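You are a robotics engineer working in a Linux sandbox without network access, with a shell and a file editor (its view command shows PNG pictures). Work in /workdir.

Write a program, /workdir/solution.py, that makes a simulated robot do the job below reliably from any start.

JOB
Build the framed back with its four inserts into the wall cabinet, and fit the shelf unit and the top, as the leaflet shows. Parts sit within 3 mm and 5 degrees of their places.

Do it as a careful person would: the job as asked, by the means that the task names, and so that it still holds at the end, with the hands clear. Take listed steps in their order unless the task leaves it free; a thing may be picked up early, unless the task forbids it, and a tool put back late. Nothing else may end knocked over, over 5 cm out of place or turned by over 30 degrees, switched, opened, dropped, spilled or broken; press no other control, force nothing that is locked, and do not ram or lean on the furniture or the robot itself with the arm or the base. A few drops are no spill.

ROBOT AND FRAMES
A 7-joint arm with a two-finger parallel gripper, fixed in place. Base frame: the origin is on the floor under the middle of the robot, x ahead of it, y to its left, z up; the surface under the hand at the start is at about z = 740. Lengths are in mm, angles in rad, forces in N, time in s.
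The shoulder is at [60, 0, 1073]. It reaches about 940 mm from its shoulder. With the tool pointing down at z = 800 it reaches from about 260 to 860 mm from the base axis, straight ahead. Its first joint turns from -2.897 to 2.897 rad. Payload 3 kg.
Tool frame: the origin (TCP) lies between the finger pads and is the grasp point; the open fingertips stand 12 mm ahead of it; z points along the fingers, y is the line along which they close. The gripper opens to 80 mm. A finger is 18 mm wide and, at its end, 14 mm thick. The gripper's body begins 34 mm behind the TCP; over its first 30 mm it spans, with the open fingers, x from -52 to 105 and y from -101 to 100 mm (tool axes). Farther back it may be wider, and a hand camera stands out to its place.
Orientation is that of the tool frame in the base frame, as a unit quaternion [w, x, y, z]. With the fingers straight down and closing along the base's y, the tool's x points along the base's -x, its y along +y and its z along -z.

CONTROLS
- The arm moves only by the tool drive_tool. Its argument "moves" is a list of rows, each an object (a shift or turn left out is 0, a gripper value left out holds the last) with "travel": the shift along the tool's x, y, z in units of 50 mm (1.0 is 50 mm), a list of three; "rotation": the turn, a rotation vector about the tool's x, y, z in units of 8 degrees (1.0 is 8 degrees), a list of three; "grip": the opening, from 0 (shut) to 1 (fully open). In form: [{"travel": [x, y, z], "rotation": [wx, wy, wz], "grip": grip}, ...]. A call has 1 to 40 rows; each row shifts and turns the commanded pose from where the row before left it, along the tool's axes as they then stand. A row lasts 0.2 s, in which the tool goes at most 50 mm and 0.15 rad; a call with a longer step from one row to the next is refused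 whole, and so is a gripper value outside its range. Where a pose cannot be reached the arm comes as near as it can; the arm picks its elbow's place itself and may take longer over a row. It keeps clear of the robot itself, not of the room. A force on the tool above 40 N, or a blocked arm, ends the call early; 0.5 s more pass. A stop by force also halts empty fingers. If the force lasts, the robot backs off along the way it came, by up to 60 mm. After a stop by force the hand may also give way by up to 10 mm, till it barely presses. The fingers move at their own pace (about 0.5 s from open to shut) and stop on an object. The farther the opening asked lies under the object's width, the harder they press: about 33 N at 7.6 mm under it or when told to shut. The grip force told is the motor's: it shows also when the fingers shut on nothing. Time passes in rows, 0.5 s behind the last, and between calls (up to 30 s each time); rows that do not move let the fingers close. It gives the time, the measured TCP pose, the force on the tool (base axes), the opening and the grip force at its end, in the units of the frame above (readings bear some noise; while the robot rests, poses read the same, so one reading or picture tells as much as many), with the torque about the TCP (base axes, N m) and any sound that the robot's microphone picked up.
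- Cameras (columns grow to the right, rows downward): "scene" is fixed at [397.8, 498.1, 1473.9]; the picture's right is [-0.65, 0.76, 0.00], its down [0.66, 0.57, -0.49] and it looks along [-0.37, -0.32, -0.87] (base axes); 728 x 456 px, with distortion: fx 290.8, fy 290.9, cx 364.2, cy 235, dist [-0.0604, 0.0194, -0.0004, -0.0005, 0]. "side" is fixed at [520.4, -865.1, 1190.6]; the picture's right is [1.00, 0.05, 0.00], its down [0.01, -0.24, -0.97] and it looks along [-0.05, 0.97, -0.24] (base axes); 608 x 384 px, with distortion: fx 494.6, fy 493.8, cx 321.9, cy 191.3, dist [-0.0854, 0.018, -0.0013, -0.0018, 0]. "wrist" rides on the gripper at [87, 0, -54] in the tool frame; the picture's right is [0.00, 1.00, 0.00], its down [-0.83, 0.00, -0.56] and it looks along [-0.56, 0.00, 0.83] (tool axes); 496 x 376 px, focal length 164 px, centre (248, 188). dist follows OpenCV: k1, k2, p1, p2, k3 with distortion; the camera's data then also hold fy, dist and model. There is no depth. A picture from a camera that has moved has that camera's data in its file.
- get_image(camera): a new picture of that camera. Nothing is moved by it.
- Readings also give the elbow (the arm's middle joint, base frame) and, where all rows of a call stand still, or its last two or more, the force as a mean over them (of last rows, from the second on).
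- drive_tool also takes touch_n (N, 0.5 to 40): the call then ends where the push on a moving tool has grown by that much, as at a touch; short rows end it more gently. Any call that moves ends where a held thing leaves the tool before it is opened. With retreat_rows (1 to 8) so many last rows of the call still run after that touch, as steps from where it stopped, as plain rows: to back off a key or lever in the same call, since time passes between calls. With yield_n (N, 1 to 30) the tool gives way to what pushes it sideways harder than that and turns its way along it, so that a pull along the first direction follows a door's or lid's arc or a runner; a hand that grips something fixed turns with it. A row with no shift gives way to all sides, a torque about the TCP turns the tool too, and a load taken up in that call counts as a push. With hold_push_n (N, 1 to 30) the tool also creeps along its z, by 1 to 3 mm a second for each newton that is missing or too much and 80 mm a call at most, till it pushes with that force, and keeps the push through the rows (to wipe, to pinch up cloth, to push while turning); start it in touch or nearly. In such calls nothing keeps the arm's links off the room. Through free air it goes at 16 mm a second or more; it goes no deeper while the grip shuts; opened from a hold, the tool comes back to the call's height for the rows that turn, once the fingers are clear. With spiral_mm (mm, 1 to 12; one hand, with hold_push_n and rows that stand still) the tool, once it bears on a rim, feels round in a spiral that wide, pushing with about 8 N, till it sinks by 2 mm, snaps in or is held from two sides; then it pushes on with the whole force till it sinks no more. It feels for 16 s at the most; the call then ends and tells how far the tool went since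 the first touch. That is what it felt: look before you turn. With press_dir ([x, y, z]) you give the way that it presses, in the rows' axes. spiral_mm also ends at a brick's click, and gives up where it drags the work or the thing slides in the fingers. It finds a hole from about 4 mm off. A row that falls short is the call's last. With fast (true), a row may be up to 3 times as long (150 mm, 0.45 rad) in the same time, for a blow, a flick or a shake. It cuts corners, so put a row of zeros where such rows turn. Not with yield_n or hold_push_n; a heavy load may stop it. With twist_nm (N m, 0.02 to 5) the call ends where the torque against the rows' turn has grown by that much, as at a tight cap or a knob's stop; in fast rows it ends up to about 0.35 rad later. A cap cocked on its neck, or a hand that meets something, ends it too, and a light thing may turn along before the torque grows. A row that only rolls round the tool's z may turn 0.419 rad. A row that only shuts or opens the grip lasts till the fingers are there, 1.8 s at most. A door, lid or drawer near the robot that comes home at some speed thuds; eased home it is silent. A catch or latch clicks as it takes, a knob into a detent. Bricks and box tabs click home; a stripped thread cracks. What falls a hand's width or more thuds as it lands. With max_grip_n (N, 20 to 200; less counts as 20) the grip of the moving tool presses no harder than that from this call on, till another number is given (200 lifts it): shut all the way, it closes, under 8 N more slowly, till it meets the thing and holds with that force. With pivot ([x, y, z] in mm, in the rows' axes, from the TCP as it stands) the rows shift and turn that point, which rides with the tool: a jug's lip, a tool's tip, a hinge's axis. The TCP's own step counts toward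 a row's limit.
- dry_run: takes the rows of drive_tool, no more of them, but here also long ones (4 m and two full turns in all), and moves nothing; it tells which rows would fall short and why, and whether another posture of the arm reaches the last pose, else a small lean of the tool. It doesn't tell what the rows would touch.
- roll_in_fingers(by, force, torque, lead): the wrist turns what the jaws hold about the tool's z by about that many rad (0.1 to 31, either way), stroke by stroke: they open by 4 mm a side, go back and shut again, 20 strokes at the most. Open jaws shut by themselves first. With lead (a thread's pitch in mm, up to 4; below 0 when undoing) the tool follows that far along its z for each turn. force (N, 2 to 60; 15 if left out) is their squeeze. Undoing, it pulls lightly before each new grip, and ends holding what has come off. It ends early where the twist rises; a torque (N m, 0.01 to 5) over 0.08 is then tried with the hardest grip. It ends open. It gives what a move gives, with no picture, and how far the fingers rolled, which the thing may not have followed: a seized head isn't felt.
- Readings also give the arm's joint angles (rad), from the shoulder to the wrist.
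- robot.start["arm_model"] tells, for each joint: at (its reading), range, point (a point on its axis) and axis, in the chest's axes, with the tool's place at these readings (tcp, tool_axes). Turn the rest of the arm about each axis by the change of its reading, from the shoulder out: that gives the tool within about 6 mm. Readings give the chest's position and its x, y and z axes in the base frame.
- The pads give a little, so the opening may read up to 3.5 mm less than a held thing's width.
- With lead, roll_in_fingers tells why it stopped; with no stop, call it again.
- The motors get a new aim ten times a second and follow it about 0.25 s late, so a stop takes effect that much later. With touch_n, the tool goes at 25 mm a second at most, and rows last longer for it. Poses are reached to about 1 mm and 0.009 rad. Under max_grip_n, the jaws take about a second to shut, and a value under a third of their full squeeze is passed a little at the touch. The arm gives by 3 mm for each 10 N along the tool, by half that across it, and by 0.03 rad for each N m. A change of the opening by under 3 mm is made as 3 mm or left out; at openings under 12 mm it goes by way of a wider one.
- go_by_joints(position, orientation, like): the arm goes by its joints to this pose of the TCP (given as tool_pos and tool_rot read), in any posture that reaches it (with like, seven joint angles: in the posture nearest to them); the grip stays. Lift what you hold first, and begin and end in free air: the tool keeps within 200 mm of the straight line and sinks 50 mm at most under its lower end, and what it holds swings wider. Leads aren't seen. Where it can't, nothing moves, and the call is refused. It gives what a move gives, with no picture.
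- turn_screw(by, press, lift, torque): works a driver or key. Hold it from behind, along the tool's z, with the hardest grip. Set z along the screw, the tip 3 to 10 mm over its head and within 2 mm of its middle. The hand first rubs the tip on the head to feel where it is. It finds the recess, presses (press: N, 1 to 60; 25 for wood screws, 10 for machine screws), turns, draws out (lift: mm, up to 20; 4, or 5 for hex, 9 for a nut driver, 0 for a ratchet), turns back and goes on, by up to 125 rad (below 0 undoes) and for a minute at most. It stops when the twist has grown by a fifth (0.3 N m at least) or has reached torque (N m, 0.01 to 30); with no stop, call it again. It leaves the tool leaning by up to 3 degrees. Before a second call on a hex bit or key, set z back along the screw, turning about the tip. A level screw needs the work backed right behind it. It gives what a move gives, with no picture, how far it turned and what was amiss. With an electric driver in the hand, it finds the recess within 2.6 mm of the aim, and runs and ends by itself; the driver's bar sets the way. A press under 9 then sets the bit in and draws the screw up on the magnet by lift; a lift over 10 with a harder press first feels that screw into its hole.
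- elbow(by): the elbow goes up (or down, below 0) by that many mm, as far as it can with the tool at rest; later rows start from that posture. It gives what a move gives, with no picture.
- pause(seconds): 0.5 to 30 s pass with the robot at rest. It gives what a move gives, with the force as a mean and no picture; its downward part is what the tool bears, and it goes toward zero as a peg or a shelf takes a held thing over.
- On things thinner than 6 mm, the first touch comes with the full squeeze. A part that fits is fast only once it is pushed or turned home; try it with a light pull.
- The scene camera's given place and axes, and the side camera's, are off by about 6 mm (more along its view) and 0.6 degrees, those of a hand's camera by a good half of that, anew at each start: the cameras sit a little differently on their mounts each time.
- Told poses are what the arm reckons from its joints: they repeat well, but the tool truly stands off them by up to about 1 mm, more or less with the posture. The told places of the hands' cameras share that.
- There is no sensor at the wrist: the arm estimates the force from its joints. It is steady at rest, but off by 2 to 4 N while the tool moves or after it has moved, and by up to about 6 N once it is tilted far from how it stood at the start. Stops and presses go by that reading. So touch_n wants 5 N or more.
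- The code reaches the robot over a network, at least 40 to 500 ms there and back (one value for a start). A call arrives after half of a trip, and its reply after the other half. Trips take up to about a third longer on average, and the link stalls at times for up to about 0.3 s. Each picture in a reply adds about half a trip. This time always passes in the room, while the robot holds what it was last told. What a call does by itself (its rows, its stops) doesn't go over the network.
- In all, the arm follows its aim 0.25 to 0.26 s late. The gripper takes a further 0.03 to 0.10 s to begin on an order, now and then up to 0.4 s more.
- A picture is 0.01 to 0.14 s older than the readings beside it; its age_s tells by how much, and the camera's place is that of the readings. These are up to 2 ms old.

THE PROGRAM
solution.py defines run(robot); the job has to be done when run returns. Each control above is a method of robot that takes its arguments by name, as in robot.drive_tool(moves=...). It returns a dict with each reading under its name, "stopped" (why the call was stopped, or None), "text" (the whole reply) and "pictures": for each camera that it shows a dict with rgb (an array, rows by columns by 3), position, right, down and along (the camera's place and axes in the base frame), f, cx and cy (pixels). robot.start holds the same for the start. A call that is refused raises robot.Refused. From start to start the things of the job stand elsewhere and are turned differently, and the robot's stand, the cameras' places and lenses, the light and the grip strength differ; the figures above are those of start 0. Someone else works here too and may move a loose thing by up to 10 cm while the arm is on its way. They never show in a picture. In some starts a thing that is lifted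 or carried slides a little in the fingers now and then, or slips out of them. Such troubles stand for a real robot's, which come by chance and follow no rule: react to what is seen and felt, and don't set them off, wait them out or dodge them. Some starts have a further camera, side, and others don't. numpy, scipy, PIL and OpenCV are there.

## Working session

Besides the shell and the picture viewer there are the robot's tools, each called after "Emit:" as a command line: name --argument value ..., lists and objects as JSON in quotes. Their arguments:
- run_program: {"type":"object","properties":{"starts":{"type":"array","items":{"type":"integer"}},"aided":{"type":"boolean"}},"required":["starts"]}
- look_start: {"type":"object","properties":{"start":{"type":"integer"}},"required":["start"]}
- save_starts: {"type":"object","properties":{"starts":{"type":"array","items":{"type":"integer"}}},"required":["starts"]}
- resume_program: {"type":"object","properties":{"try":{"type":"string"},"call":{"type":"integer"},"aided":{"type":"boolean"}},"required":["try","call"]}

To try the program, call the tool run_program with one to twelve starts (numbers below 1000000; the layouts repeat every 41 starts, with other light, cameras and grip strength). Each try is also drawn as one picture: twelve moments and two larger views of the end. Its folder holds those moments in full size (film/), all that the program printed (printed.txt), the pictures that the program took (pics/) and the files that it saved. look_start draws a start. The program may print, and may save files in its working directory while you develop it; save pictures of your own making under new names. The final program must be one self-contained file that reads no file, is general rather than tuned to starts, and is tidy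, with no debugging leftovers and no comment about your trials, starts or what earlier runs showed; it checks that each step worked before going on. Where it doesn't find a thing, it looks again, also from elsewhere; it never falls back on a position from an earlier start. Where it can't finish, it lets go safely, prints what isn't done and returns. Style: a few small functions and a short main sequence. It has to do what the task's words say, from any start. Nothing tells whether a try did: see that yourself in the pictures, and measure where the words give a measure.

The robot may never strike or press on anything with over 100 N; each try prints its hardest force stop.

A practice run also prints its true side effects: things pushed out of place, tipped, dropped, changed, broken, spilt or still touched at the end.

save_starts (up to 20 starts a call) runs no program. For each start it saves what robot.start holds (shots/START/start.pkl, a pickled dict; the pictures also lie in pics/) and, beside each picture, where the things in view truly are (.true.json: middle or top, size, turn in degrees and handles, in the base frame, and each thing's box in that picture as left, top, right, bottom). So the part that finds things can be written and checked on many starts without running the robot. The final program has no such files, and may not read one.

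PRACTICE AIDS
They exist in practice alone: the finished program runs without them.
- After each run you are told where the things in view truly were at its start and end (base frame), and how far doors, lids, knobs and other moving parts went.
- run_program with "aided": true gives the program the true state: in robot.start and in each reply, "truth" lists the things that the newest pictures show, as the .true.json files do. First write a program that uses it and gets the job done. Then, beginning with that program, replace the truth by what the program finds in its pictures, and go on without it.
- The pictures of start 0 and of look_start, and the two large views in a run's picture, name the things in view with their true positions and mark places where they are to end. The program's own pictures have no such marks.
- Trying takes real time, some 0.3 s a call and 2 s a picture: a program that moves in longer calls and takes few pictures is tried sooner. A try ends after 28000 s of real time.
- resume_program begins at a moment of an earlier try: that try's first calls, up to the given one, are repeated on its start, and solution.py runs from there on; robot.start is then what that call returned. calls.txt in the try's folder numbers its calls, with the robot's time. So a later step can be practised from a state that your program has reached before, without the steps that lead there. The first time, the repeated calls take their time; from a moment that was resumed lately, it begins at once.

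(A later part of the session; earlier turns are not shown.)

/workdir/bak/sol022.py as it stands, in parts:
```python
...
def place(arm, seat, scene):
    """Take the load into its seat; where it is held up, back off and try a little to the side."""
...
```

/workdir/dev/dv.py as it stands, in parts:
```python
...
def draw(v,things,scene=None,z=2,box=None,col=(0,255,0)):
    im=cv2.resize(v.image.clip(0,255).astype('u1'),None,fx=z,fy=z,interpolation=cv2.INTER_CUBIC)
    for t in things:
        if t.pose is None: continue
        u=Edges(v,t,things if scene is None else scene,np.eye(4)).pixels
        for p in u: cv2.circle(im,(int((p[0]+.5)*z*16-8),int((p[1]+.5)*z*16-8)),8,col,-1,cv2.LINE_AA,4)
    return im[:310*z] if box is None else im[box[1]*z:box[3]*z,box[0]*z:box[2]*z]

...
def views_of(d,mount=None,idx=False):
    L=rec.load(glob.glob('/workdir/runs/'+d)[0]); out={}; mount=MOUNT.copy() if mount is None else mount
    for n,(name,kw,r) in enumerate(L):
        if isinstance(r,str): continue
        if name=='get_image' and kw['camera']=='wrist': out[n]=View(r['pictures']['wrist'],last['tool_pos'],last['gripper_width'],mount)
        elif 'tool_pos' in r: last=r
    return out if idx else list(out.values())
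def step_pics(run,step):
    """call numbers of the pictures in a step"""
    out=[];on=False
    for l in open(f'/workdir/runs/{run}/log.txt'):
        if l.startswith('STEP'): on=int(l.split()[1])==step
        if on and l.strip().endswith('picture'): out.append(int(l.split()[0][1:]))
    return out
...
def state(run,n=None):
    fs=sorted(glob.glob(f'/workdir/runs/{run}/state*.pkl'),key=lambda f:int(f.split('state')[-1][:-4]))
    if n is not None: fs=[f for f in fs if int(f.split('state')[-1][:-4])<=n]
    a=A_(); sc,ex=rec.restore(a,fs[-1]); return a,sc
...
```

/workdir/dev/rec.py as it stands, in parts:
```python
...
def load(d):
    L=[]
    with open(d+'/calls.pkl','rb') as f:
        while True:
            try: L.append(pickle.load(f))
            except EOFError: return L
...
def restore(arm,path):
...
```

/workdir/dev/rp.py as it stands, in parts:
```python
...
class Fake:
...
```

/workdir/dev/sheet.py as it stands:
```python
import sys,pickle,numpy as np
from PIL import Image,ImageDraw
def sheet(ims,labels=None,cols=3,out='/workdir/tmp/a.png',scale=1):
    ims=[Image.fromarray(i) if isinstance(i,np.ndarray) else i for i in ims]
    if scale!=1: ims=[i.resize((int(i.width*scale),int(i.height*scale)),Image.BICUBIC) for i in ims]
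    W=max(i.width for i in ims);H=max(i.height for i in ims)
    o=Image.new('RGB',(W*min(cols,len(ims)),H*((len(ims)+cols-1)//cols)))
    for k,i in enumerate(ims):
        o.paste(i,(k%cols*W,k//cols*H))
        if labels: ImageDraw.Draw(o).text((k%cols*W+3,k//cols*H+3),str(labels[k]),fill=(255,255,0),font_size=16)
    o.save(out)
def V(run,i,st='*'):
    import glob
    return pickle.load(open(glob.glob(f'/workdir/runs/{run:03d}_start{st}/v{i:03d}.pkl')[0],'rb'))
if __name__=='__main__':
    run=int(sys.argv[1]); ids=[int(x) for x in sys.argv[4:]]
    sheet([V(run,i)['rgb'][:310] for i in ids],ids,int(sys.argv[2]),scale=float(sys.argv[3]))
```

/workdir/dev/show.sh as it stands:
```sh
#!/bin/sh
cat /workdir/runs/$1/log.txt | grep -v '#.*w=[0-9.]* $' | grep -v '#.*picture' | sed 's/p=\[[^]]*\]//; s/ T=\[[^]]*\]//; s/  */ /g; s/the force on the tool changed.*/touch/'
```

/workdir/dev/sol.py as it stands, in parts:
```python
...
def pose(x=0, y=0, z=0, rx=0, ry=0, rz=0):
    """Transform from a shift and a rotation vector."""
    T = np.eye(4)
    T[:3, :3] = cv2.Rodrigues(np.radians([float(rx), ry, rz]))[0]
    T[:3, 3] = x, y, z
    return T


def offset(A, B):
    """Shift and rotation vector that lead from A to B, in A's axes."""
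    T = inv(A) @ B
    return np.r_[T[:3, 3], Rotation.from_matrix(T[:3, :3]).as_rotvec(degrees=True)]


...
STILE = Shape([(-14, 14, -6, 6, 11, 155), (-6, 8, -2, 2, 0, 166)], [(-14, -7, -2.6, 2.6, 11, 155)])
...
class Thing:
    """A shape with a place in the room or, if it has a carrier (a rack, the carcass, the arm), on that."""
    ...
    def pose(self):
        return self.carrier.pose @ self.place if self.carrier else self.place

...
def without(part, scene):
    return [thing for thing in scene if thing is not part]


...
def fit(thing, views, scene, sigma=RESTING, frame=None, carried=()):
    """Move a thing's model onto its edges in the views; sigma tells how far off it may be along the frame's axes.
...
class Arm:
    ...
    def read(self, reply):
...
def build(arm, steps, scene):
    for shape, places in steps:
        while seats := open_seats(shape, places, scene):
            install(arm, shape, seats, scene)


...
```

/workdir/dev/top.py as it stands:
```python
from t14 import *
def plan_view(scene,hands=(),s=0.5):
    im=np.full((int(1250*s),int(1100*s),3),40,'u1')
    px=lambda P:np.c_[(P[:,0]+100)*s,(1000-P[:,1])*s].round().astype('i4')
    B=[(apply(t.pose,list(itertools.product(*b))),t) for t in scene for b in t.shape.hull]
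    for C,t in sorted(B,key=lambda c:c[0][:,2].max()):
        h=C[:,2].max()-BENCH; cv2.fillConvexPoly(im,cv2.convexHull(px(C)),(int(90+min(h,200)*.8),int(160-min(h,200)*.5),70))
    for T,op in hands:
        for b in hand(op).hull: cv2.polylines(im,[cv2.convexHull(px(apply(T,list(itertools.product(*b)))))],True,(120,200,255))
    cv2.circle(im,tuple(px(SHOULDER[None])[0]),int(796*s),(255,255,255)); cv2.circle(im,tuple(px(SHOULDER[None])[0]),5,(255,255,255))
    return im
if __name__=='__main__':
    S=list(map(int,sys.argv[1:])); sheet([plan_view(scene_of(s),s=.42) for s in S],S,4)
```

```bash
cd /workdir; dev/show.sh 035_start266 | awk '/STEP 9/{f=1} f' | grep -v "^ #.*\(drive\|go_by\)" | cut -c1-150 | head -150
```

```text
STEP 9 insert
 hold insert 3.0 [ 15. 0. -46. 0. 0. 0.] [0. 0. 0. 0. 0. 0.]
 travel 40 3 [0, 0]
 watch [('top', 0.8)]
 far fit 0.82 [-0.27 -0.14 0.12 -0.02 -0.02 -0.04]
 near fit 0.58 [ 0.22 0.06 -0.19 0. -0.02 -0.01]
 gripped 4.2 [ 0.4 0.25 -0.17 0.01 -0.14 0.01]
 travel 40 3 [0, 0]
 slip [ 0.25 -1. ] 0.28 0.62 +0.01
 held [ 0. 0.14 0. 0.12 -0. -0.01]
 fit carcass 0.85 [-0.02 -0.44 0.02 0. 0. -0.12] 0.89 [ 0.04 -0.94 0.32 0. -0. -0.1 ]
 slip [ 0. -0.6] 0.43 0.59 -0.00
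 held [ 0. -0.15 -0. -0.11 0. 0.02]
 fit carcass 0.91 [-0.21 -0.39 -0.25 -0. -0. 0.03] 0.92 [ 0.02 -0.96 0.07 0. -0. 0.12]
 at [-0.5 0. 82. 0. 0. 0. ] [-0.77 0.56 81.7 0.13 -0.1 0.08] 
 at [-0.5 0. 79. 0. 0. 0. ] [ 0.12 0.31 78.5 0.13 -0.1 0.08] 
 at [-0.5 0. 70. 0. 0. 0. ] [ 0.12 0.52 69.2 0.13 -0.1 0.08] 
 held [ 0. -0.09 0. -0.07 -0. 0.01]
 fit carcass 0.89 [ 0.12 0.14 0.07 0. -0. 0.02] 0.90 [ 0.24 -0.11 0.18 0. -0. 0.07]
 end [ 0.17 0.38 69.31 0.24 -0.15 0.16] left 69.5
 at [-0.5 0. 59. 0. 0. 0. ] [-0.46 0.33 61.98 0.25 0.47 0.17] 
 slip [-0.5 -1.4] 0.56 0.25 +0.22
 held [ 0. 0.03 -0. 0.04 -0. 0. ]
 fit carcass 0.88 [-0.07 -0.01 -0.14 -0. -0. 0.01] 0.89 [-0.05 -0.09 -0.12 0. -0. 0.02]
 end [-1.47 0.51 61.9 0.27 1.8 0.17] left 63.7
 RETRY
 at [-0.5 -0.9 70.72 0. 0. 0. ] [-0.62 -1.04 70.9 -0.01 0. 0.07] 
 at [-0.5 -0.9 67.72 0. 0. 0. ] [-0.8 -0.95 67.7 -0.01 0. 0.07] 
 at [-0.5 -0.9 59. 0. 0. 0. ] [-0.62 -0.23 62.09 0.1 0.73 -0.09] 
 slip [ 0. -1.] 0.52 0.25 +0.08
 held [ 0. -0. 0. -0. -0. 0.]
 fit carcass 0.88 [-0.01 0.12 0.16 0. -0. -0.04] 0.89 [-0.06 0.2 0.13 0. -0. -0.06]
 end [-0.37 -0.28 61.6 0.15 0.6 -0.03] left 62.2
 RETRY
 at [-0.5 0.7 69.21 0. 0. 0. ] [-0.44 -0.1 68.96 -0.06 0.1 0.1 ] 
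 at [-0.5 0.7 66.21 0. 0. 0. ] [-0.33 0.74 66.16 -0.06 0.1 0.1 ] 
 at [-0.5 0.7 59. 0. 0. 0. ] [-0.26 1.63 60.44 0.02 0.42 0.1 ] 
 slip [-0.5 -0.8] 0.38 0.25 +0.05
 held [ 0. -0.04 0. -0.05 -0. -0. ]
 fit carcass 0.82 [ 0.06 -0.04 0.08 0. -0. 0.06] 0.69 [ 1.83 -0.26 0.27 0. 0. 0.77]
 end [-0.24 1.6 60.24 0.09 0.32 -0. ] left 60.6
 at [ 0. 0. 13. 0. 0. 0.] [-0.08 1.09 57.68 -0.02 0.1 -0.11] STOP
 held [ 0. 0.08 -0. 0.1 -0. -0. ]
 fit carcass 0.80 [-0.22 0.1 0.37 0. -0. -0.05] 0.76 [ 2.51 -0.28 0.32 0. 0. 1.03]
 end [ 0.22 1.37 57.49 -0.05 0.03 -0.05] left 57.5
 RETRY
 at [ 0. -0.9 64.52 0. 0. 0. ] [-0.44 -0.81 64.41 -0.11 0.1 -0.16] 
 at [ 0. -0.9 61.52 0. 0. 0. ] [-0.3 -0.81 61.11 -0.11 0.1 -0.06] 
 at [ 0. -0.9 13. 0. 0. 0. ] [ 1.51 -1.23 55.17 -0.15 -0.05 -0.32] STOP
 held [ 0. -0.1 0. -0.07 -0. 0.01]
 fit carcass 0.89 [-0.26 -0.08 0.33 0. -0. -0.09] 0.90 [-0.31 -0.11 0.56 0. -0. -0.1 ]
 end [ 1.53 -0.94 54.75 -0.06 -0.03 -0.06] left 54.8
 RETRY
 at [ 0. 0.7 61.78 0. 0. 0. ] [-0.58 0.68 62.81 -0.11 0.2 0.19] 
 at [ 0. 0.7 58.78 0. 0. 0. ] [-0.17 1.38 62. 0.23 0.54 0.19] 
 at [ 0. 0.7 13. 0. 0. 0. ] [-0.26 1.79 35.1 0.22 0.53 0.29] STOP
 held [ 0. -0.13 0. -0.15 0. 0. ]
 fit carcass 0.54 [-0.4 0.6 0.13 0. -0. 0.11] 0.84 [-4.23 5.15 0.09 -0. -0. -1.37]
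 end [ 7.44 1.72 35.33 0.3 0.22 1.78] left 35.6
 RETRY
 at [ 1. -0.4 42.55 0. 0. 0. ] [ 1.55 -0.29 42.48 0.25 -0.35 0.23] 
 at [ 1. -0.4 39.55 0. 0. 0. ] [ 0.78 -0.74 39.6 0.18 -0.66 -0.18] 
 at [ 1. -0.4 13. 0. 0. 0. ] [ 0.29 -0.63 36.5 0.18 -0.66 -0.08] STOP
 held [ 0. -0.04 -0. 0.04 0. 0.02]
 fit carcass 0.73 [-0.41 0.96 0.1 0. -0. 0.35] 0.80 [-0.89 2.83 -0.04 0. -0. 0.21]
 end [ 3.08 -0.88 36.43 0.11 -0.7 -0.22] left 37.1
 RETRY
 at [-1. -0.4 44.14 0. 0. 0. ] [ 0.13 -0.2 43.72 -0.28 0.02 0.14] 
 at [-1. -0.4 41.14 0. 0. 0. ] [-0.88 -0.04 41.49 -0.31 0.28 0.14] 
 at [-1. -0.4 13. 0. 0. 0. ] [-0.81 -0.32 37.58 -0.15 0.24 0.29] STOP
 held [-0. 0.06 0. -0.01 0. -0.02]
 fit carcass 0.56 [-0.27 0.23 0.06 0. -0. 0.12] 0.87 [-5.11 4.63 0.05 -0. -0. -1.83]
 end [ 6.89 0.24 37.55 -0.13 0.33 2.15] left 37.9
 RETRY
 at [ 0. -1.7 44.89 0. 0. 0. ] [ 0.45 -1.2 44.25 -0.1 -0.43 -0.21] 
 at [ 0. -1.7 41.89 0. 0. 0. ] [ 0.24 -1.35 41.89 -0.06 -0.27 -0.21] 
 at [ 0. -1.7 13. 0. 0. 0. ] [-1.91 -1.6 38.47 -0.08 0.39 0.1 ] STOP
 held [ 0. -0.41 0. -0.04 0. 0.11]
 fit carcass 0.67 [-0.12 0.91 0.13 0. -0. 0.22] 0.74 [-0.6 3.05 -0.06 0. -0. 0.02]
 end [ 1.13 -2.14 38.61 -0. 0.3 0.02] left 38.9
 RETRY
 at [ 2.5 0. 45.91 0. 0. 0. ] [ 2.47 -1.24 44.78 -0.25 -0.55 0.19] 
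 at [ 2.5 0. 42.91 0. 0. 0. ] [ 2.33 0.3 42.09 -0.16 -0.49 0.19] 
 at [ 2.5 0. 13. 0. 0. 0. ] [ 2.21 0.4 38.38 -0.09 -0.18 0.19] STOP
 held [-0. 0.08 -0. 0.05 0. -0.01]
 fit carcass 0.72 [ 0.06 -0.81 0.18 -0. 0. -0.41] 0.80 [-1.3 1.69 -0.06 0. -0. -1.08]
 end [ 6.14 -0.88 38.73 -0.2 -0.6 1.1 ] left 39.3
 RETRY
 at [-2.5 0. 46.33 0. 0. 0. ] [-0.99 1.03 47.45 0.13 -0.15 -0.29] 
 at [-2.5 0. 43.33 0. 0. 0. ] [-1.74 1.35 46.72 0.27 0.48 -0.29] 
 at [-2.5 0. 13. 0. 0. 0. ] [-2.9 1.56 46.16 0.44 1.69 -0.23] STOP
 held [-0. 0.44 -0. 0.16 0. -0.09]
 fit carcass 0.79 [ 0.56 0.52 0.07 0. -0. -0.05] 0.81 [ 0.07 2.12 -0.19 0. -0. -0.29]
 end [-2.04 0.37 46.08 0.34 1.66 -0.27] left 47.8
 RETRY
! put back
 travel 40 3 [0, 0]
 slip [-19.5 -2. ] 0.70 0.44 +0.55
 held [ 0. -0.24 0. -0.2 0. 0.02]
 slip [-3. 3.4] 0.70 0.73 +0.00
 held [ 0. -0.05 0. -0.12 -0. 0.04]
 at [ 0. 0. 18. 0. 0. 0.] [-0.04 -0.14 18.29 -0.22 -0.02 0.05] 
 at [ 0. 0. 15. 0. 0. 0.] [ 0.03 -0.21 14.89 -0.22 -0.02 0.05] 
 at [ 0. 0. -3. 0. 0. 0.] [ 0.14 -0.28 -3.1 -0.33 -0.06 -0.1 ] 
 held [-0. -0.35 0. -0.26 0. 0.01]
 end [ 0.15 -0.45 -3.08 -0.57 -0.05 -0. ] left -3.0
 travel 40 3 [0, 0]
 fit carcass 0.61 [ 0.16 1.26 0.7 0. 0. -0.05] 0.73 [-2.45 1.57 0.4 0. -0. -1.1 ]
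 hold insert 0.7 [ 15. 0. -46. 0. 0. 0.] [0. 0. 0. 0. 0. 0.]
 travel 40 3 [0, 0]
 watch [('top', 0.82)]
 far fit 0.89 [-0.09 -0.08 0.07 -0.03 -0.01 0. ]
 near fit 0.56 [-0.03 -0.02 0.02 0.02 0.05 0.02]
 gripped 4.2 [-0.41 -0.02 0.03 -0.07 -0.03 0.12]
 travel 40 3 [0, 0]
 slip [-10.75 -3.6 ] 0.44 0.22 +0.20
 held [ 0. 0.22 0. 0.05 0. -0.07]
 fit carcass 0.90 [-0.04 0.19 0.05 -0. -0. -0.03] 0.90 [-0.11 0.32 -0.06 -0. -0. -0.05]
 slip [-1. 5.] 0.39 0.20 +0.23
 held [ 0. -0.25 -0. -0.15 -0. 0.02]
 fit carcass 0.89 [ 0.34 -0.2 -0.37 -0. -0. 0.07] 0.88 [ 0.48 -0.44 -0.26 -0. -0. 0.13]
 at [-0.5 0. 82. 0. 0. 0. ] [-0.11 0.35 82.29 0.24 -0.14 -0.02] 
 at [-0.5 0. 79. 0. 0. 0. ] [-0.58 0.54 79.59 0.24 -0.14 -0.02] 
 at [-0.5 0. 70. 0. 0. 0. ] [-0.58 0.52 69.79 0.24 -0.14 -0.02] 
 held [ 0. 0.23 0. 0.25 -0. -0.05]
 fit carcass 0.89 [-0.44 -0.06 -0.16 -0. -0. -0. ] 0.83 [-0.51 0.33 -0.35 -0. -0. -0.05]
 end [-0.5 0.64 70.25 -0.01 -0.14 -0.06] left 70.4
 at [-0.5 0. 59. 0. 0. 0. ] [-0.69 -0.11 59.17 0.08 -0.08 -0.07] 
 held [ 0. -0.36 0. -0.29 0. 0.01]
 fit carcass 0.89 [ 0.12 0.25 0.13 0. -0. 0. ] 0.84 [-0.11 0.98 -0.15 0. -0. -0.12]
 end [-0.48 -0.02 59.13 0.3 -0.11 -0.07] left 59.3
 at [ 0. 0. 13. 0. 0. 0.] [ 0.51 0.62 34.02 0.28 0.27 -0.06] STOP
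 held [-0. 0.05 0. 0.13 0. -0.01]
 fit carcass 0.86 [-0.22 0.36 0.34 0. -0. -0.09] 0.87 [-0.9 2.4 -0.3 -0. 0. -0.43]
 end [ 0.59 -0.2 33.62 -0.13 0.4 0.12] left 34.0
 RETRY
 at [ 0. -0.9 41.02 0. 0. 0. ] [-0.22 -1.54 39.72 -0.24 -0.39 0.02] 
 at [ 0. -0.9 38.02 0. 0. 0. ] [-0.11 -1.27 36.72 -0.24 -0.39 0.02] 
 at [ 0. -0.9 13. 0. 0. 0. ] [-0.72 -0.68 34.43 0.02 0.05 0.27] STOP
 held [ 0. -0.54 0. -0.27 -0. 0.11]
 fit carcass 0.88 [-0.19 0.2 0.24 0. -0. -0. ] 0.88 [-0.3 0.47 0.27 0. -0. -0.04]
 end [ 0.26 -0.23 34.46 0.28 -0.08 0.44] left 34.6
 RETRY
 at [ 0. 0.7 41.55 0. 0. 0. ] [ 0.47 0.28 40.88 -0.38 -0.4 -0.11] 
 at [ 0. 0.7 38.55 0. 0. 0. ] [ 0.55 0.46 37.88 -0.38 -0.4 -0.11] 
 at [ 0. 0.7 13. 0. 0. 0. ] [-0.54 1.04 33.95 -0.16 0.3 -0.02] STOP
 held [-0. 0.36 -0. 0.13 0. -0.11]
 fit carcass 0.80 [-0.02 0.06 0.02 0. -0. -0.06] 0.80 [-0.2 0.55 -0.19 -0. -0. -0.14]
 end [-0.09 0.51 34.34 -0.27 -0.08 0.02] left 34.4
 RETRY
```

```bash
cd /workdir/dev; cat > t92.py <<'E'
from dv import *
run=sys.argv[1]; step=int(sys.argv[2]); which=eval(sys.argv[3]); cols=int(sys.argv[4]); sc_=float(sys.argv[5])
a,sc=state(run); vs=views_of(run,a.mount,True); ids=step_pics(run,step); print(len(ids),ids)
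ids=[ids[k] for k in which if k<len(ids)]
sheet([vs[i].image.astype('u1')[:330] for i in ids],ids,cols,scale=sc_)
E
python t92.py 035_start266 9 'range(0,12)' 3 1; ./show.sh 035_start266 | awk '/STEP 8/{f=1} /STEP 9/{f=0} f' | grep -v "^ #.*\(drive\|go_by\)" | cut -c1-150; ./show.sh 035_start266 | awk '/STEP 9/{f=1} f' | head -60 | cut -c1-150
```

```text
60 [415, 418, 426, 429, 432, 437, 440, 446, 452, 455, 461, 467, 473, 479, 485, 491, 497, 503, 506, 509, 514, 521, 526, 529, 537, 540, 543, 548, 551, 554, 560, 566, 572, 578, 584, 590, 596, 602, 605, 608, 613, 620, 625, 629, 632, 635, 639, 643, 646, 651, 655, 658, 661, 665, 669, 672, 677, 682, 685, 688]
STEP 8 muntin
 hold muntin 0.0 [ -0. 0. -54. -0. -0. -180.] [0. 0. 0. 0. 0. 0.]
 travel 40 3 [0, 0]
 watch [('top rail', 0.97)]
 far fit 0.69 [-0.59 0.29 0.19 -0.06 0.01 -0.03]
 near fit 0.79 [ 0.16 0.06 0.25 -0.09 0.02 0.07]
 gripped 12.0 [ 0.02 0.13 0.09 -0.02 0.1 -0.02]
 travel 40 3 [0, 0]
 slip [ 0.75 -0.4 ] 0.52 0.46 +0.10
 held [-0. -0.17 0. -0.16 0. -0.08]
 fit carcass 0.86 [-0.17 0.88 0.14 0. 0. -0.14] 0.86 [-0.62 1.45 -0.01 0. -0. -0.36]
 slip [ 0.75 -0.4 ] 0.47 0.38 +0.10
 held [-0. 0.2 0. 0.15 0. -0.03]
 fit carcass 0.61 [ 0.02 0.2 -0.08 -0. -0. 0.06] 0.63 [-0.17 0.73 -0.28 -0. -0. 0.02]
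 at [ 0. 0. 18. 0. 0. 0.] [-0.03 0.02 18.13 0. -0.08 -0.03] 
 at [ 0. 0. 15. 0. 0. 0.] [ 0.06 0.19 15.33 0. -0.08 -0.03] 
 at [ 0. 0. -3. 0. 0. 0.] [ 0.84 0.76 -0.58 0. -0.08 -0.03] 
 held [-0. -0.11 0. -0.11 0. -0.05]
 end [ 0.76 0.61 -0.58 -0.06 -0.05 -0.11] left -0.6
 travel 40 2 [0, 0]
 seen 0.63 [-0.16 0.37 -0.17 -0.02 -0.03 0. ] [ 0.87 -0.29 -0.22 0. -0. 0.04]
== state 410
STEP 9 insert
 hold insert 3.0 [ 15. 0. -46. 0. 0. 0.] [0. 0. 0. 0. 0. 0.]
 travel 40 3 [0, 0]
 watch [('top', 0.8)]
 far fit 0.82 [-0.27 -0.14 0.12 -0.02 -0.02 -0.04]
 near fit 0.58 [ 0.22 0.06 -0.19 0. -0.02 -0.01]
 gripped 4.2 [ 0.4 0.25 -0.17 0.01 -0.14 0.01]
 travel 40 3 [0, 0]
 slip [ 0.25 -1. ] 0.28 0.62 +0.01
 held [ 0. 0.14 0. 0.12 -0. -0.01]
 fit carcass 0.85 [-0.02 -0.44 0.02 0. 0. -0.12] 0.89 [ 0.04 -0.94 0.32 0. -0. -0.1 ]
 slip [ 0. -0.6] 0.43 0.59 -0.00
 held [ 0. -0.15 -0. -0.11 0. 0.02]
 fit carcass 0.91 [-0.21 -0.39 -0.25 -0. -0. 0.03] 0.92 [ 0.02 -0.96 0.07 0. -0. 0.12]
 at [-0.5 0. 82. 0. 0. 0. ] [-0.77 0.56 81.7 0.13 -0.1 0.08] 
 at [-0.5 0. 79. 0. 0. 0. ] [ 0.12 0.31 78.5 0.13 -0.1 0.08] 
 at [-0.5 0. 70. 0. 0. 0. ] [ 0.12 0.52 69.2 0.13 -0.1 0.08] 
 held [ 0. -0.09 0. -0.07 -0. 0.01]
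 fit carcass 0.89 [ 0.12 0.14 0.07 0. -0. 0.02] 0.90 [ 0.24 -0.11 0.18 0. -0. 0.07]
 end [ 0.17 0.38 69.31 0.24 -0.15 0.16] left 69.5
 at [-0.5 0. 59. 0. 0. 0. ] [-0.46 0.33 61.98 0.25 0.47 0.17] 
 slip [-0.5 -1.4] 0.56 0.25 +0.22
 held [ 0. 0.03 -0. 0.04 -0. 0. ]
 fit carcass 0.88 [-0.07 -0.01 -0.14 -0. -0. 0.01] 0.89 [-0.05 -0.09 -0.12 0. -0. 0.02]
 end [-1.47 0.51 61.9 0.27 1.8 0.17] left 63.7
 RETRY
 at [-0.5 -0.9 70.72 0. 0. 0. ] [-0.62 -1.04 70.9 -0.01 0. 0.07] 
 at [-0.5 -0.9 67.72 0. 0. 0. ] [-0.8 -0.95 67.7 -0.01 0. 0.07] 
 at [-0.5 -0.9 59. 0. 0. 0. ] [-0.62 -0.23 62.09 0.1 0.73 -0.09] 
 slip [ 0. -1.] 0.52 0.25 +0.08
 held [ 0. -0. 0. -0. -0. 0.]
 fit carcass 0.88 [-0.01 0.12 0.16 0. -0. -0.04] 0.89 [-0.06 0.2 0.13 0. -0. -0.06]
 end [-0.37 -0.28 61.6 0.15 0.6 -0.03] left 62.2
 RETRY
 at [-0.5 0.7 69.21 0. 0. 0. ] [-0.44 -0.1 68.96 -0.06 0.1 0.1 ] 
 at [-0.5 0.7 66.21 0. 0. 0. ] [-0.33 0.74 66.16 -0.06 0.1 0.1 ] 
 at [-0.5 0.7 59. 0. 0. 0. ] [-0.26 1.63 60.44 0.02 0.42 0.1 ] 
 slip [-0.5 -0.8] 0.38 0.25 +0.05
 held [ 0. -0.04 0. -0.05 -0. -0. ]
 fit carcass 0.82 [ 0.06 -0.04 0.08 0. -0. 0.06] 0.69 [ 1.83 -0.26 0.27 0. 0. 0.77]
 end [-0.24 1.6 60.24 0.09 0.32 -0. ] left 60.6
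 #453 drive t=729.5 F=[0.6, -1.3, -2.5] w=4.2 stopped in row 3: touch
 at [ 0. 0. 13. 0. 0. 0.] [-0.08 1.09 57.68 -0.02 0.1 -0.11] STOP
 held [ 0. 0.08 -0. 0.1 -0. -0. ]
 fit carcass 0.80 [-0.22 0.1 0.37 0. -0. -0.05] 0.76 [ 2.51 -0.28 0.32 0. 0. 1.03]
 end [ 0.22 1.37 57.49 -0.05 0.03 -0.05] left 57.5
 RETRY
 at [ 0. -0.9 64.52 0. 0. 0. ] [-0.44 -0.81 64.41 -0.11 0.1 -0.16] 
 at [ 0. -0.9 61.52 0. 0. 0. ] [-0.3 -0.81 61.11 -0.11 0.1 -0.06] 
 #459 drive t=735.3 F=[2.4, -4.9, 0.1] w=4.2 stopped in row 3: touch
 at [ 0. -0.9 13. 0. 0. 0. ] [ 1.51 -1.23 55.17 -0.15 -0.05 -0.32] STOP
 held [ 0. -0.1 0. -0.07 -0. 0.01]
 fit carcass 0.89 [-0.26 -0.08 0.33 0. -0. -0.09] 0.90 [-0.31 -0.11 0.56 0. -0. -0.1 ]
 end [ 1.53 -0.94 54.75 -0.06 -0.03 -0.06] left 54.8
 RETRY
 at [ 0. 0.7 61.78 0. 0. 0. ] [-0.58 0.68 62.81 -0.11 0.2 0.19] 
 at [ 0. 0.7 58.78 0. 0. 0. ] [-0.17 1.38 62. 0.23 0.54 0.19] 
 #465 drive t=741.9 F=[0.1, -4.1, 0.9] w=4.2 stopped in row 6: touch
 at [ 0. 0.7 13. 0. 0. 0. ] [-0.26 1.79 35.1 0.22 0.53 0.29] STOP
 held [ 0. -0.13 0. -0.15 0. 0. ]
```

View /workdir/tmp/a.png

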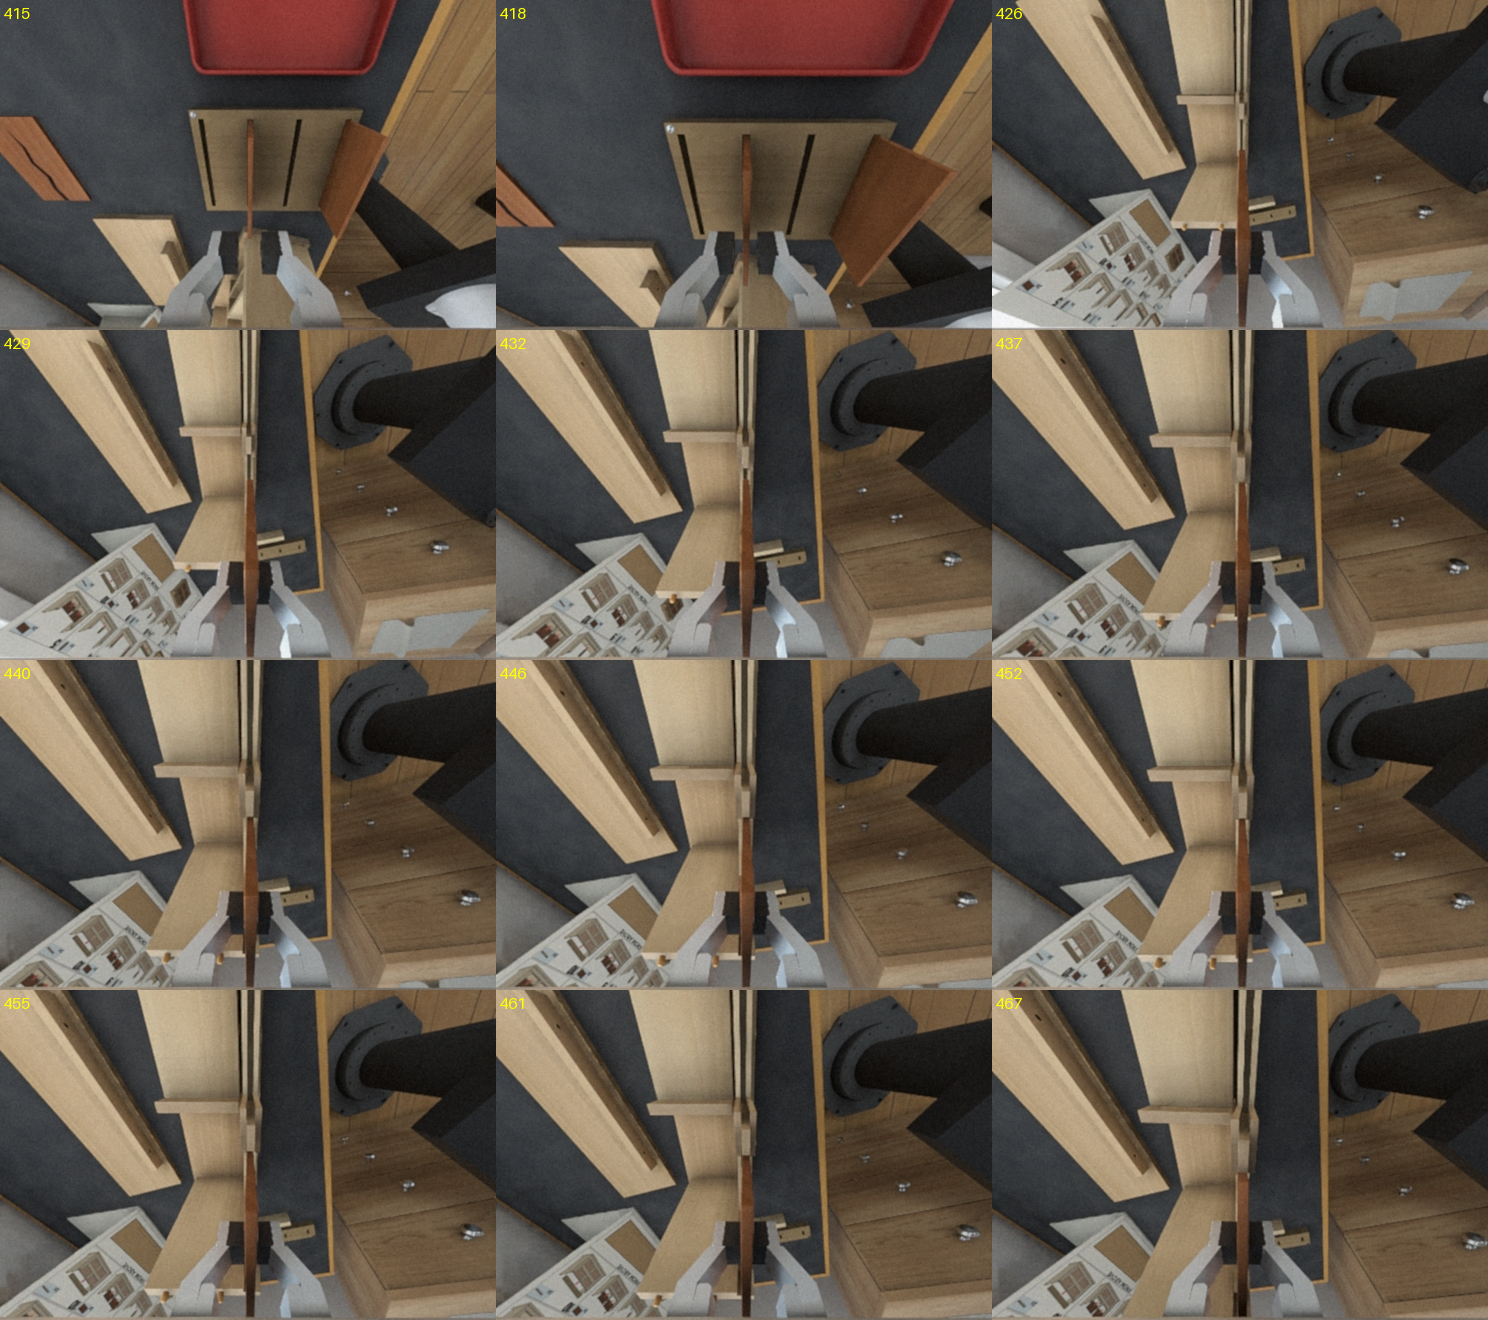

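```bash
cd /workdir/dev; python t92.py 035_start266 9 '[18,20,22,23,24,25,26,27,28,29,42,43,44,45,46,47]' 4 0.8; ./show.sh 035_start266 | awk '/put back/{f++} f>=2' | cut -c1-150 | head -70
```

```text
60 [415, 418, 426, 429, 432, 437, 440, 446, 452, 455, 461, 467, 473, 479, 485, 491, 497, 503, 506, 509, 514, 521, 526, 529, 537, 540, 543, 548, 551, 554, 560, 566, 572, 578, 584, 590, 596, 602, 605, 608, 613, 620, 625, 629, 632, 635, 639, 643, 646, 651, 655, 658, 661, 665, 669, 672, 677, 682, 685, 688]
! put back
 travel 40 3 [0, 0]
 slip [-22. 1.8] 0.66 0.57 +0.41
 held [-0. -0.55 0. -0.32 -0. -0.02]
 slip [-1.75 3.4 ] 0.70 0.83 -0.00
 held [-0. -0.44 0. -0.1 -0. -0.06]
 at [ 0. 0. 18. 0. 0. 0.] [-0.32 0.49 17.2 -0.01 -0.06 -0.06] 
 at [ 0. 0. 15. 0. 0. 0.] [ 0.74 -0.14 15.3 -0.01 -0.06 -0.06] 
 at [ 0. 0. -3. 0. 0. 0.] [-0.17 0.37 -2.8 -0.01 -0.06 -0.06] 
 held [-0. -0.85 0.01 -0.36 0. -0.02]
 end [-0.15 -0.54 -2.64 -0.41 -0.1 -0.07] left -2.5
 travel 40 3 [0, 0]
 fit carcass 0.76 [ 0.29 -0.56 -0.5 -0. -0. -0.03] 0.75 [ 0.27 -0.69 -0.53 -0. -0. -0.05]
 hold insert 0.6 [ 15. 0. -46. 0. 0. 0.] [0. 0. 0. 0. 0. 0.]
 travel 40 3 [0, 0]
 watch [('top', 0.8)]
 far fit 0.36 [-0.38 -0.25 -0.12 0.04 -0.02 0.04]
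 travel 40 2 [0, 0]
 travel 40 2 [0, 0]
 travel 40 2 [0, 0]
 watch [('carcass', 0.67), ('top', 0.77)]
 crack [0.65 0.04]
 insert 4 0.79 0.75 [707. 102. 761.] [-0.14 0.99 -0.03]
 crack [0 1]
 insert 4 0.79 0.71 [703. 105. 742.] [ 0. 1. -0.]
 crack [0.64 0.04]
 insert 4 0.78 1.17 [700. 105. 757.] [-0. 1. 0.]
 crack [0 1]
 insert 4 0.31 0.73 [683. 70. 742.] [-0. 1. -0.]
 crack [0.65 0.15]
 insert 4 0.28 0.24 [682. 72. 755.] [-0. 1. 0.]
! found again insert [ 13.72 8.09 12.85 20.17 -116.61 -116.7 ] [-0. 1. 0.]
 travel 35 2 [0, 80]
 travel 32 2 [80, 0]
 travel 32 2 [0, 0]
 travel 31 3 [0, 60]
 crack [0.65 0.04]
 insert 4 0.69 1.07 [699. 105. 758.] [-0. 1. -0.]
 crack [0 1]
 insert 4 0.65 0.53 [693. 106. 742.] [-0. 1. 0.]
 crack [0.65 0.04]
 insert 4 0.6 0.99 [699. 105. 758.] [-0. 1. -0.]
 crack [0 1]
 insert 4 0.35 0.29 [721. 134. 742.] [-0. 1. 0.]
 crack [0.64 0.25]
 insert 4 0.3 -0.2 [669. 84. 754.] [ 0. 1. -0.]
 crack [0.96 0.04]
 insert 4 0.26 0.43 [731. 136. 754.] [ 0. 1. -0.]
 travel 31 2 [60, 0]
 travel 40 2 [0, 0]
 travel 40 2 [0, 0]
 watch [('carcass', 0.68), ('top', 0.82)]
 crack [0.65 0.04]
 insert 4 0.76 1.08 [700. 105. 760.] [-0.01 1. 0.09]
 crack [0.65 0.04]
 insert 4 0.76 1.08 [700. 105. 760.] [-0. 1. 0.1]
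 crack [0.66 0.04]
 insert 4 0.76 1.02 [710. 101. 762.] [-0.04 1. -0.08]
 crack [0.65 0.04]
 insert 4 0.76 1.08 [700. 105. 760.] [-0.01 1. 0.09]
 crack [0.65 0.04]
 insert 4 0.76 1.06 [710. 101. 760.] [-0.02 1. 0.03]
 crack [0.65 0.04]
 insert 4 0.76 1.08 [700. 105. 760.] [-0. 1. 0.09]
 crack [0.65 0.04]
 insert 4 0.76 1.08 [700. 105. 760.] [-0.01 1. 0.09]
 crack [0.65 0.04]
 insert 4 0.75 1.07 [700. 105. 760.] [-0.01 1. 0.09]
 crack [0 1]
 insert 4 0.74 0.63 [703. 103. 742.] [ 0. 1. -0.]
```

View /workdir/tmp/a.png

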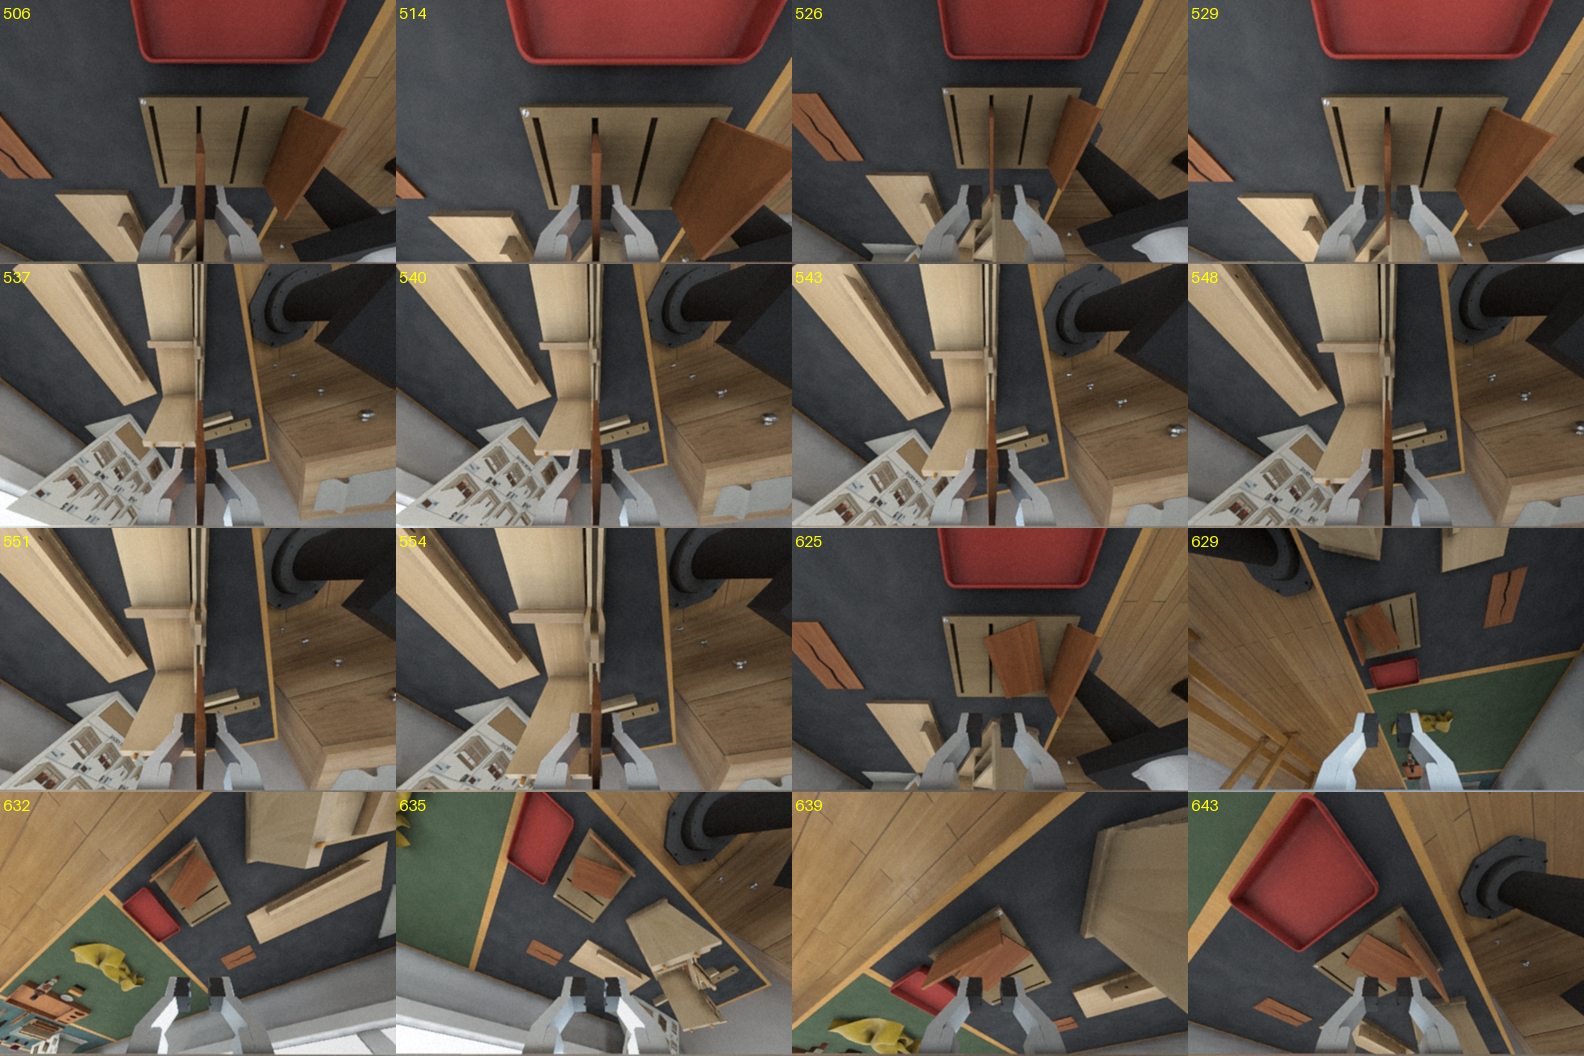

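```bash
cd /workdir/dev; cat > t93.py <<'E'
"""overlay of the load's model at each observe of a step: RUN STEP 'range' cols x0 x1"""
from rp import *
def capture(run,step,n1=10**6):
    L=open(f'/workdir/runs/{run}/log.txt').read().split('\n'); i=next(i for i,l in enumerate(L) if l.startswith(f'STEP {step} '))
    n0=int(L[i-1].split()[-1]); r=Fake(run,n0,n1); arm=Arm(r); scene=rec.restore(arm,f'/workdir/runs/{run}/state{n0}.pkl')[0]
    out=[]; o0,i0=sol.observe,sol.install
    def obs(arm,seat,scene,*e,**k):
        before=arm.load.place; v=o0(arm,seat,scene,*e,**k)
        out.append(dict(n=r.n,view=v,load=Thing(arm.load.shape,arm.load.pose),place=arm.load.place,before=before,scene=[Thing(t.shape,t.pose) for t in scene],seat=Thing(seat.shape,seat.pose),earlier=e,k=k)); return v
    def inst(*a): i0(*a); raise End
    sol.observe,sol.install=obs,inst
    with contextlib.redirect_stdout(io.StringIO()):
        try: build(arm,FRAME+FILLING,scene)
        except (End,Trouble): pass
    sol.observe,sol.install=o0,i0
    return out
if __name__=='__main__':
    run,step,which=sys.argv[1],int(sys.argv[2]),eval(sys.argv[3]); C=capture(run,step); ims=[];lab=[]
    for k in which:
        c=C[k]; box=(222,60,274,310); z=5
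        a=draw(c['view'],[],z=z,box=box); b=draw(c['view'],[c['load']]+[t for t in c['scene'] if t.shape in (*POSTS,) ],c['scene']+[c['load']],z=z,box=box)
        ims+= [a,b] if len(sys.argv)>4 else [b]; lab+=[c['n']]*(1+(len(sys.argv)>4))
    sheet(ims,lab,len(ims))
E
python t93.py 035_start266 9 '[1,2,3]' both
```

```text
(no output)
```

View /workdir/tmp/a.png

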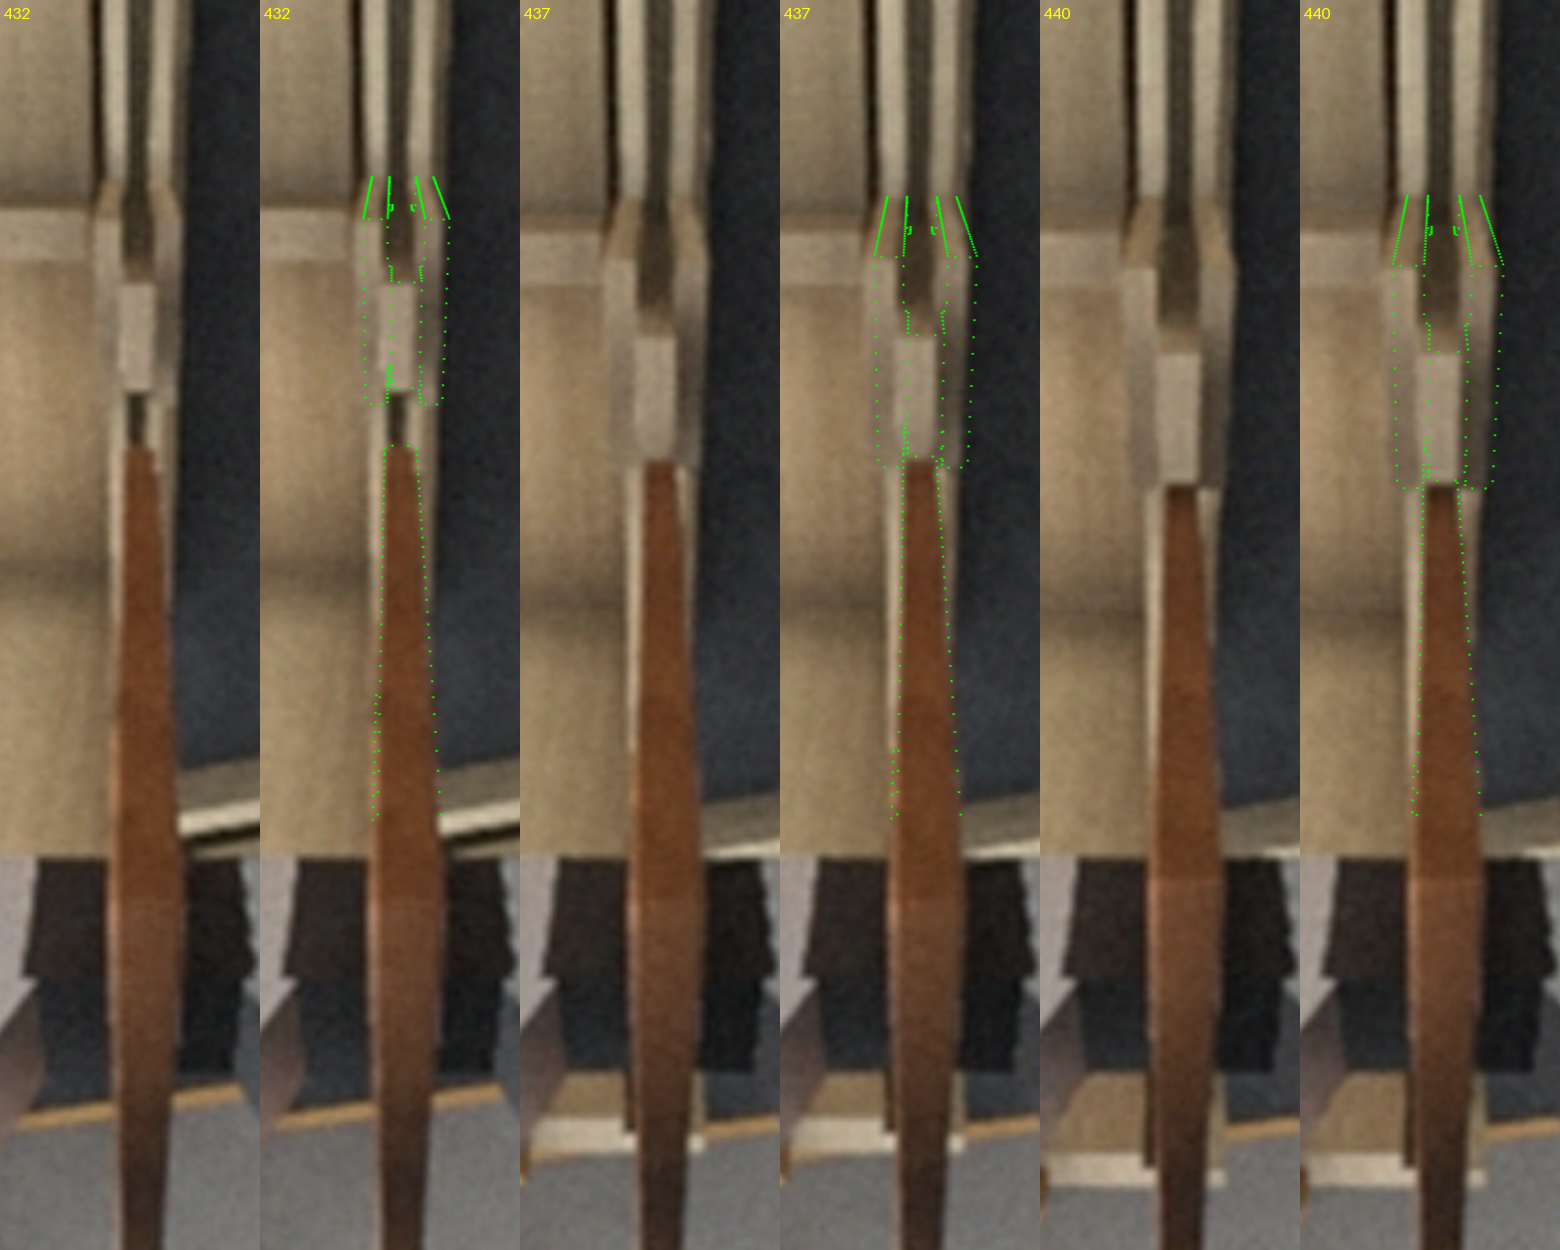

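```bash
cd /workdir/dev; cat > t94.py <<'E'
from dv import *
run='035_start266'
a,sc=state(run,410); vs=views_of(run,a.mount,True)
ids=[step_pics(run,s)[-1] for s in (6,7,8)]+[521]
ims=[]
for i in ids:
    v=vs[i]; c=sc[0]; p=c.pose.copy()
    s=fit(c,[v],sc,(3,3,1,.01,.01,.7)); print(i,'carcass %.2f'%s,offset(p,c.pose))
    for t in sc:
        if t.shape is STILE:
            tw=Thing(STILE,t.pose); F=c.pose@pose(*t.place[:3,3])@pose(z=155)
            s=fit(tw,[v],without(t,sc),(1.5,1.5,.2,.7,.7,1),F); print('   stile',t.place[0,3],'%.2f'%s,offset(F,tw.pose@inv(t.pose)@F))
    ims.append(draw(v,[t for t in sc if t.shape is STILE],sc,z=2))
    if i!=521: c.pose=p
sheet(ims,ids,2,scale=0.8)
E
python t94.py
```

```text
346 carcass 0.56 [-0.89 -1.23  0.27  0.   -0.    0.02]
   stile -132.0 0.60 [-0.14 -1.11  0.02 -0.33  0.02  0.77]
   stile 132.0 0.59 [ 1.31  0.77  0.04  0.17  0.07 -0.03]
377 carcass 0.73 [ 0.6  -0.4  -0.28  0.   -0.    0.07]
   stile -132.0 0.37 [-0.45  0.74 -0.02 -0.14 -0.06 -0.03]
   stile 132.0 0.50 [ 0.38  0.14 -0.01 -0.13  0.21  0.05]
410 carcass 0.74 [ 0.87 -0.29 -0.22  0.   -0.    0.04]
   stile -132.0 0.37 [-0.34  0.95 -0.02 -0.16 -0.28  0.02]
   stile 132.0 0.48 [ 0.59  0.19 -0.   -0.32  0.39 -0.16]
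521 carcass 0.44 [-14.76   5.28  -0.6   -0.    -0.    -0.56]
   stile -132.0 0.60 [-0.11  1.78  0.   -1.4   0.04 -1.03]
   stile 132.0 0.00 [-0. -0. -0. -0.  0. -0.]
```

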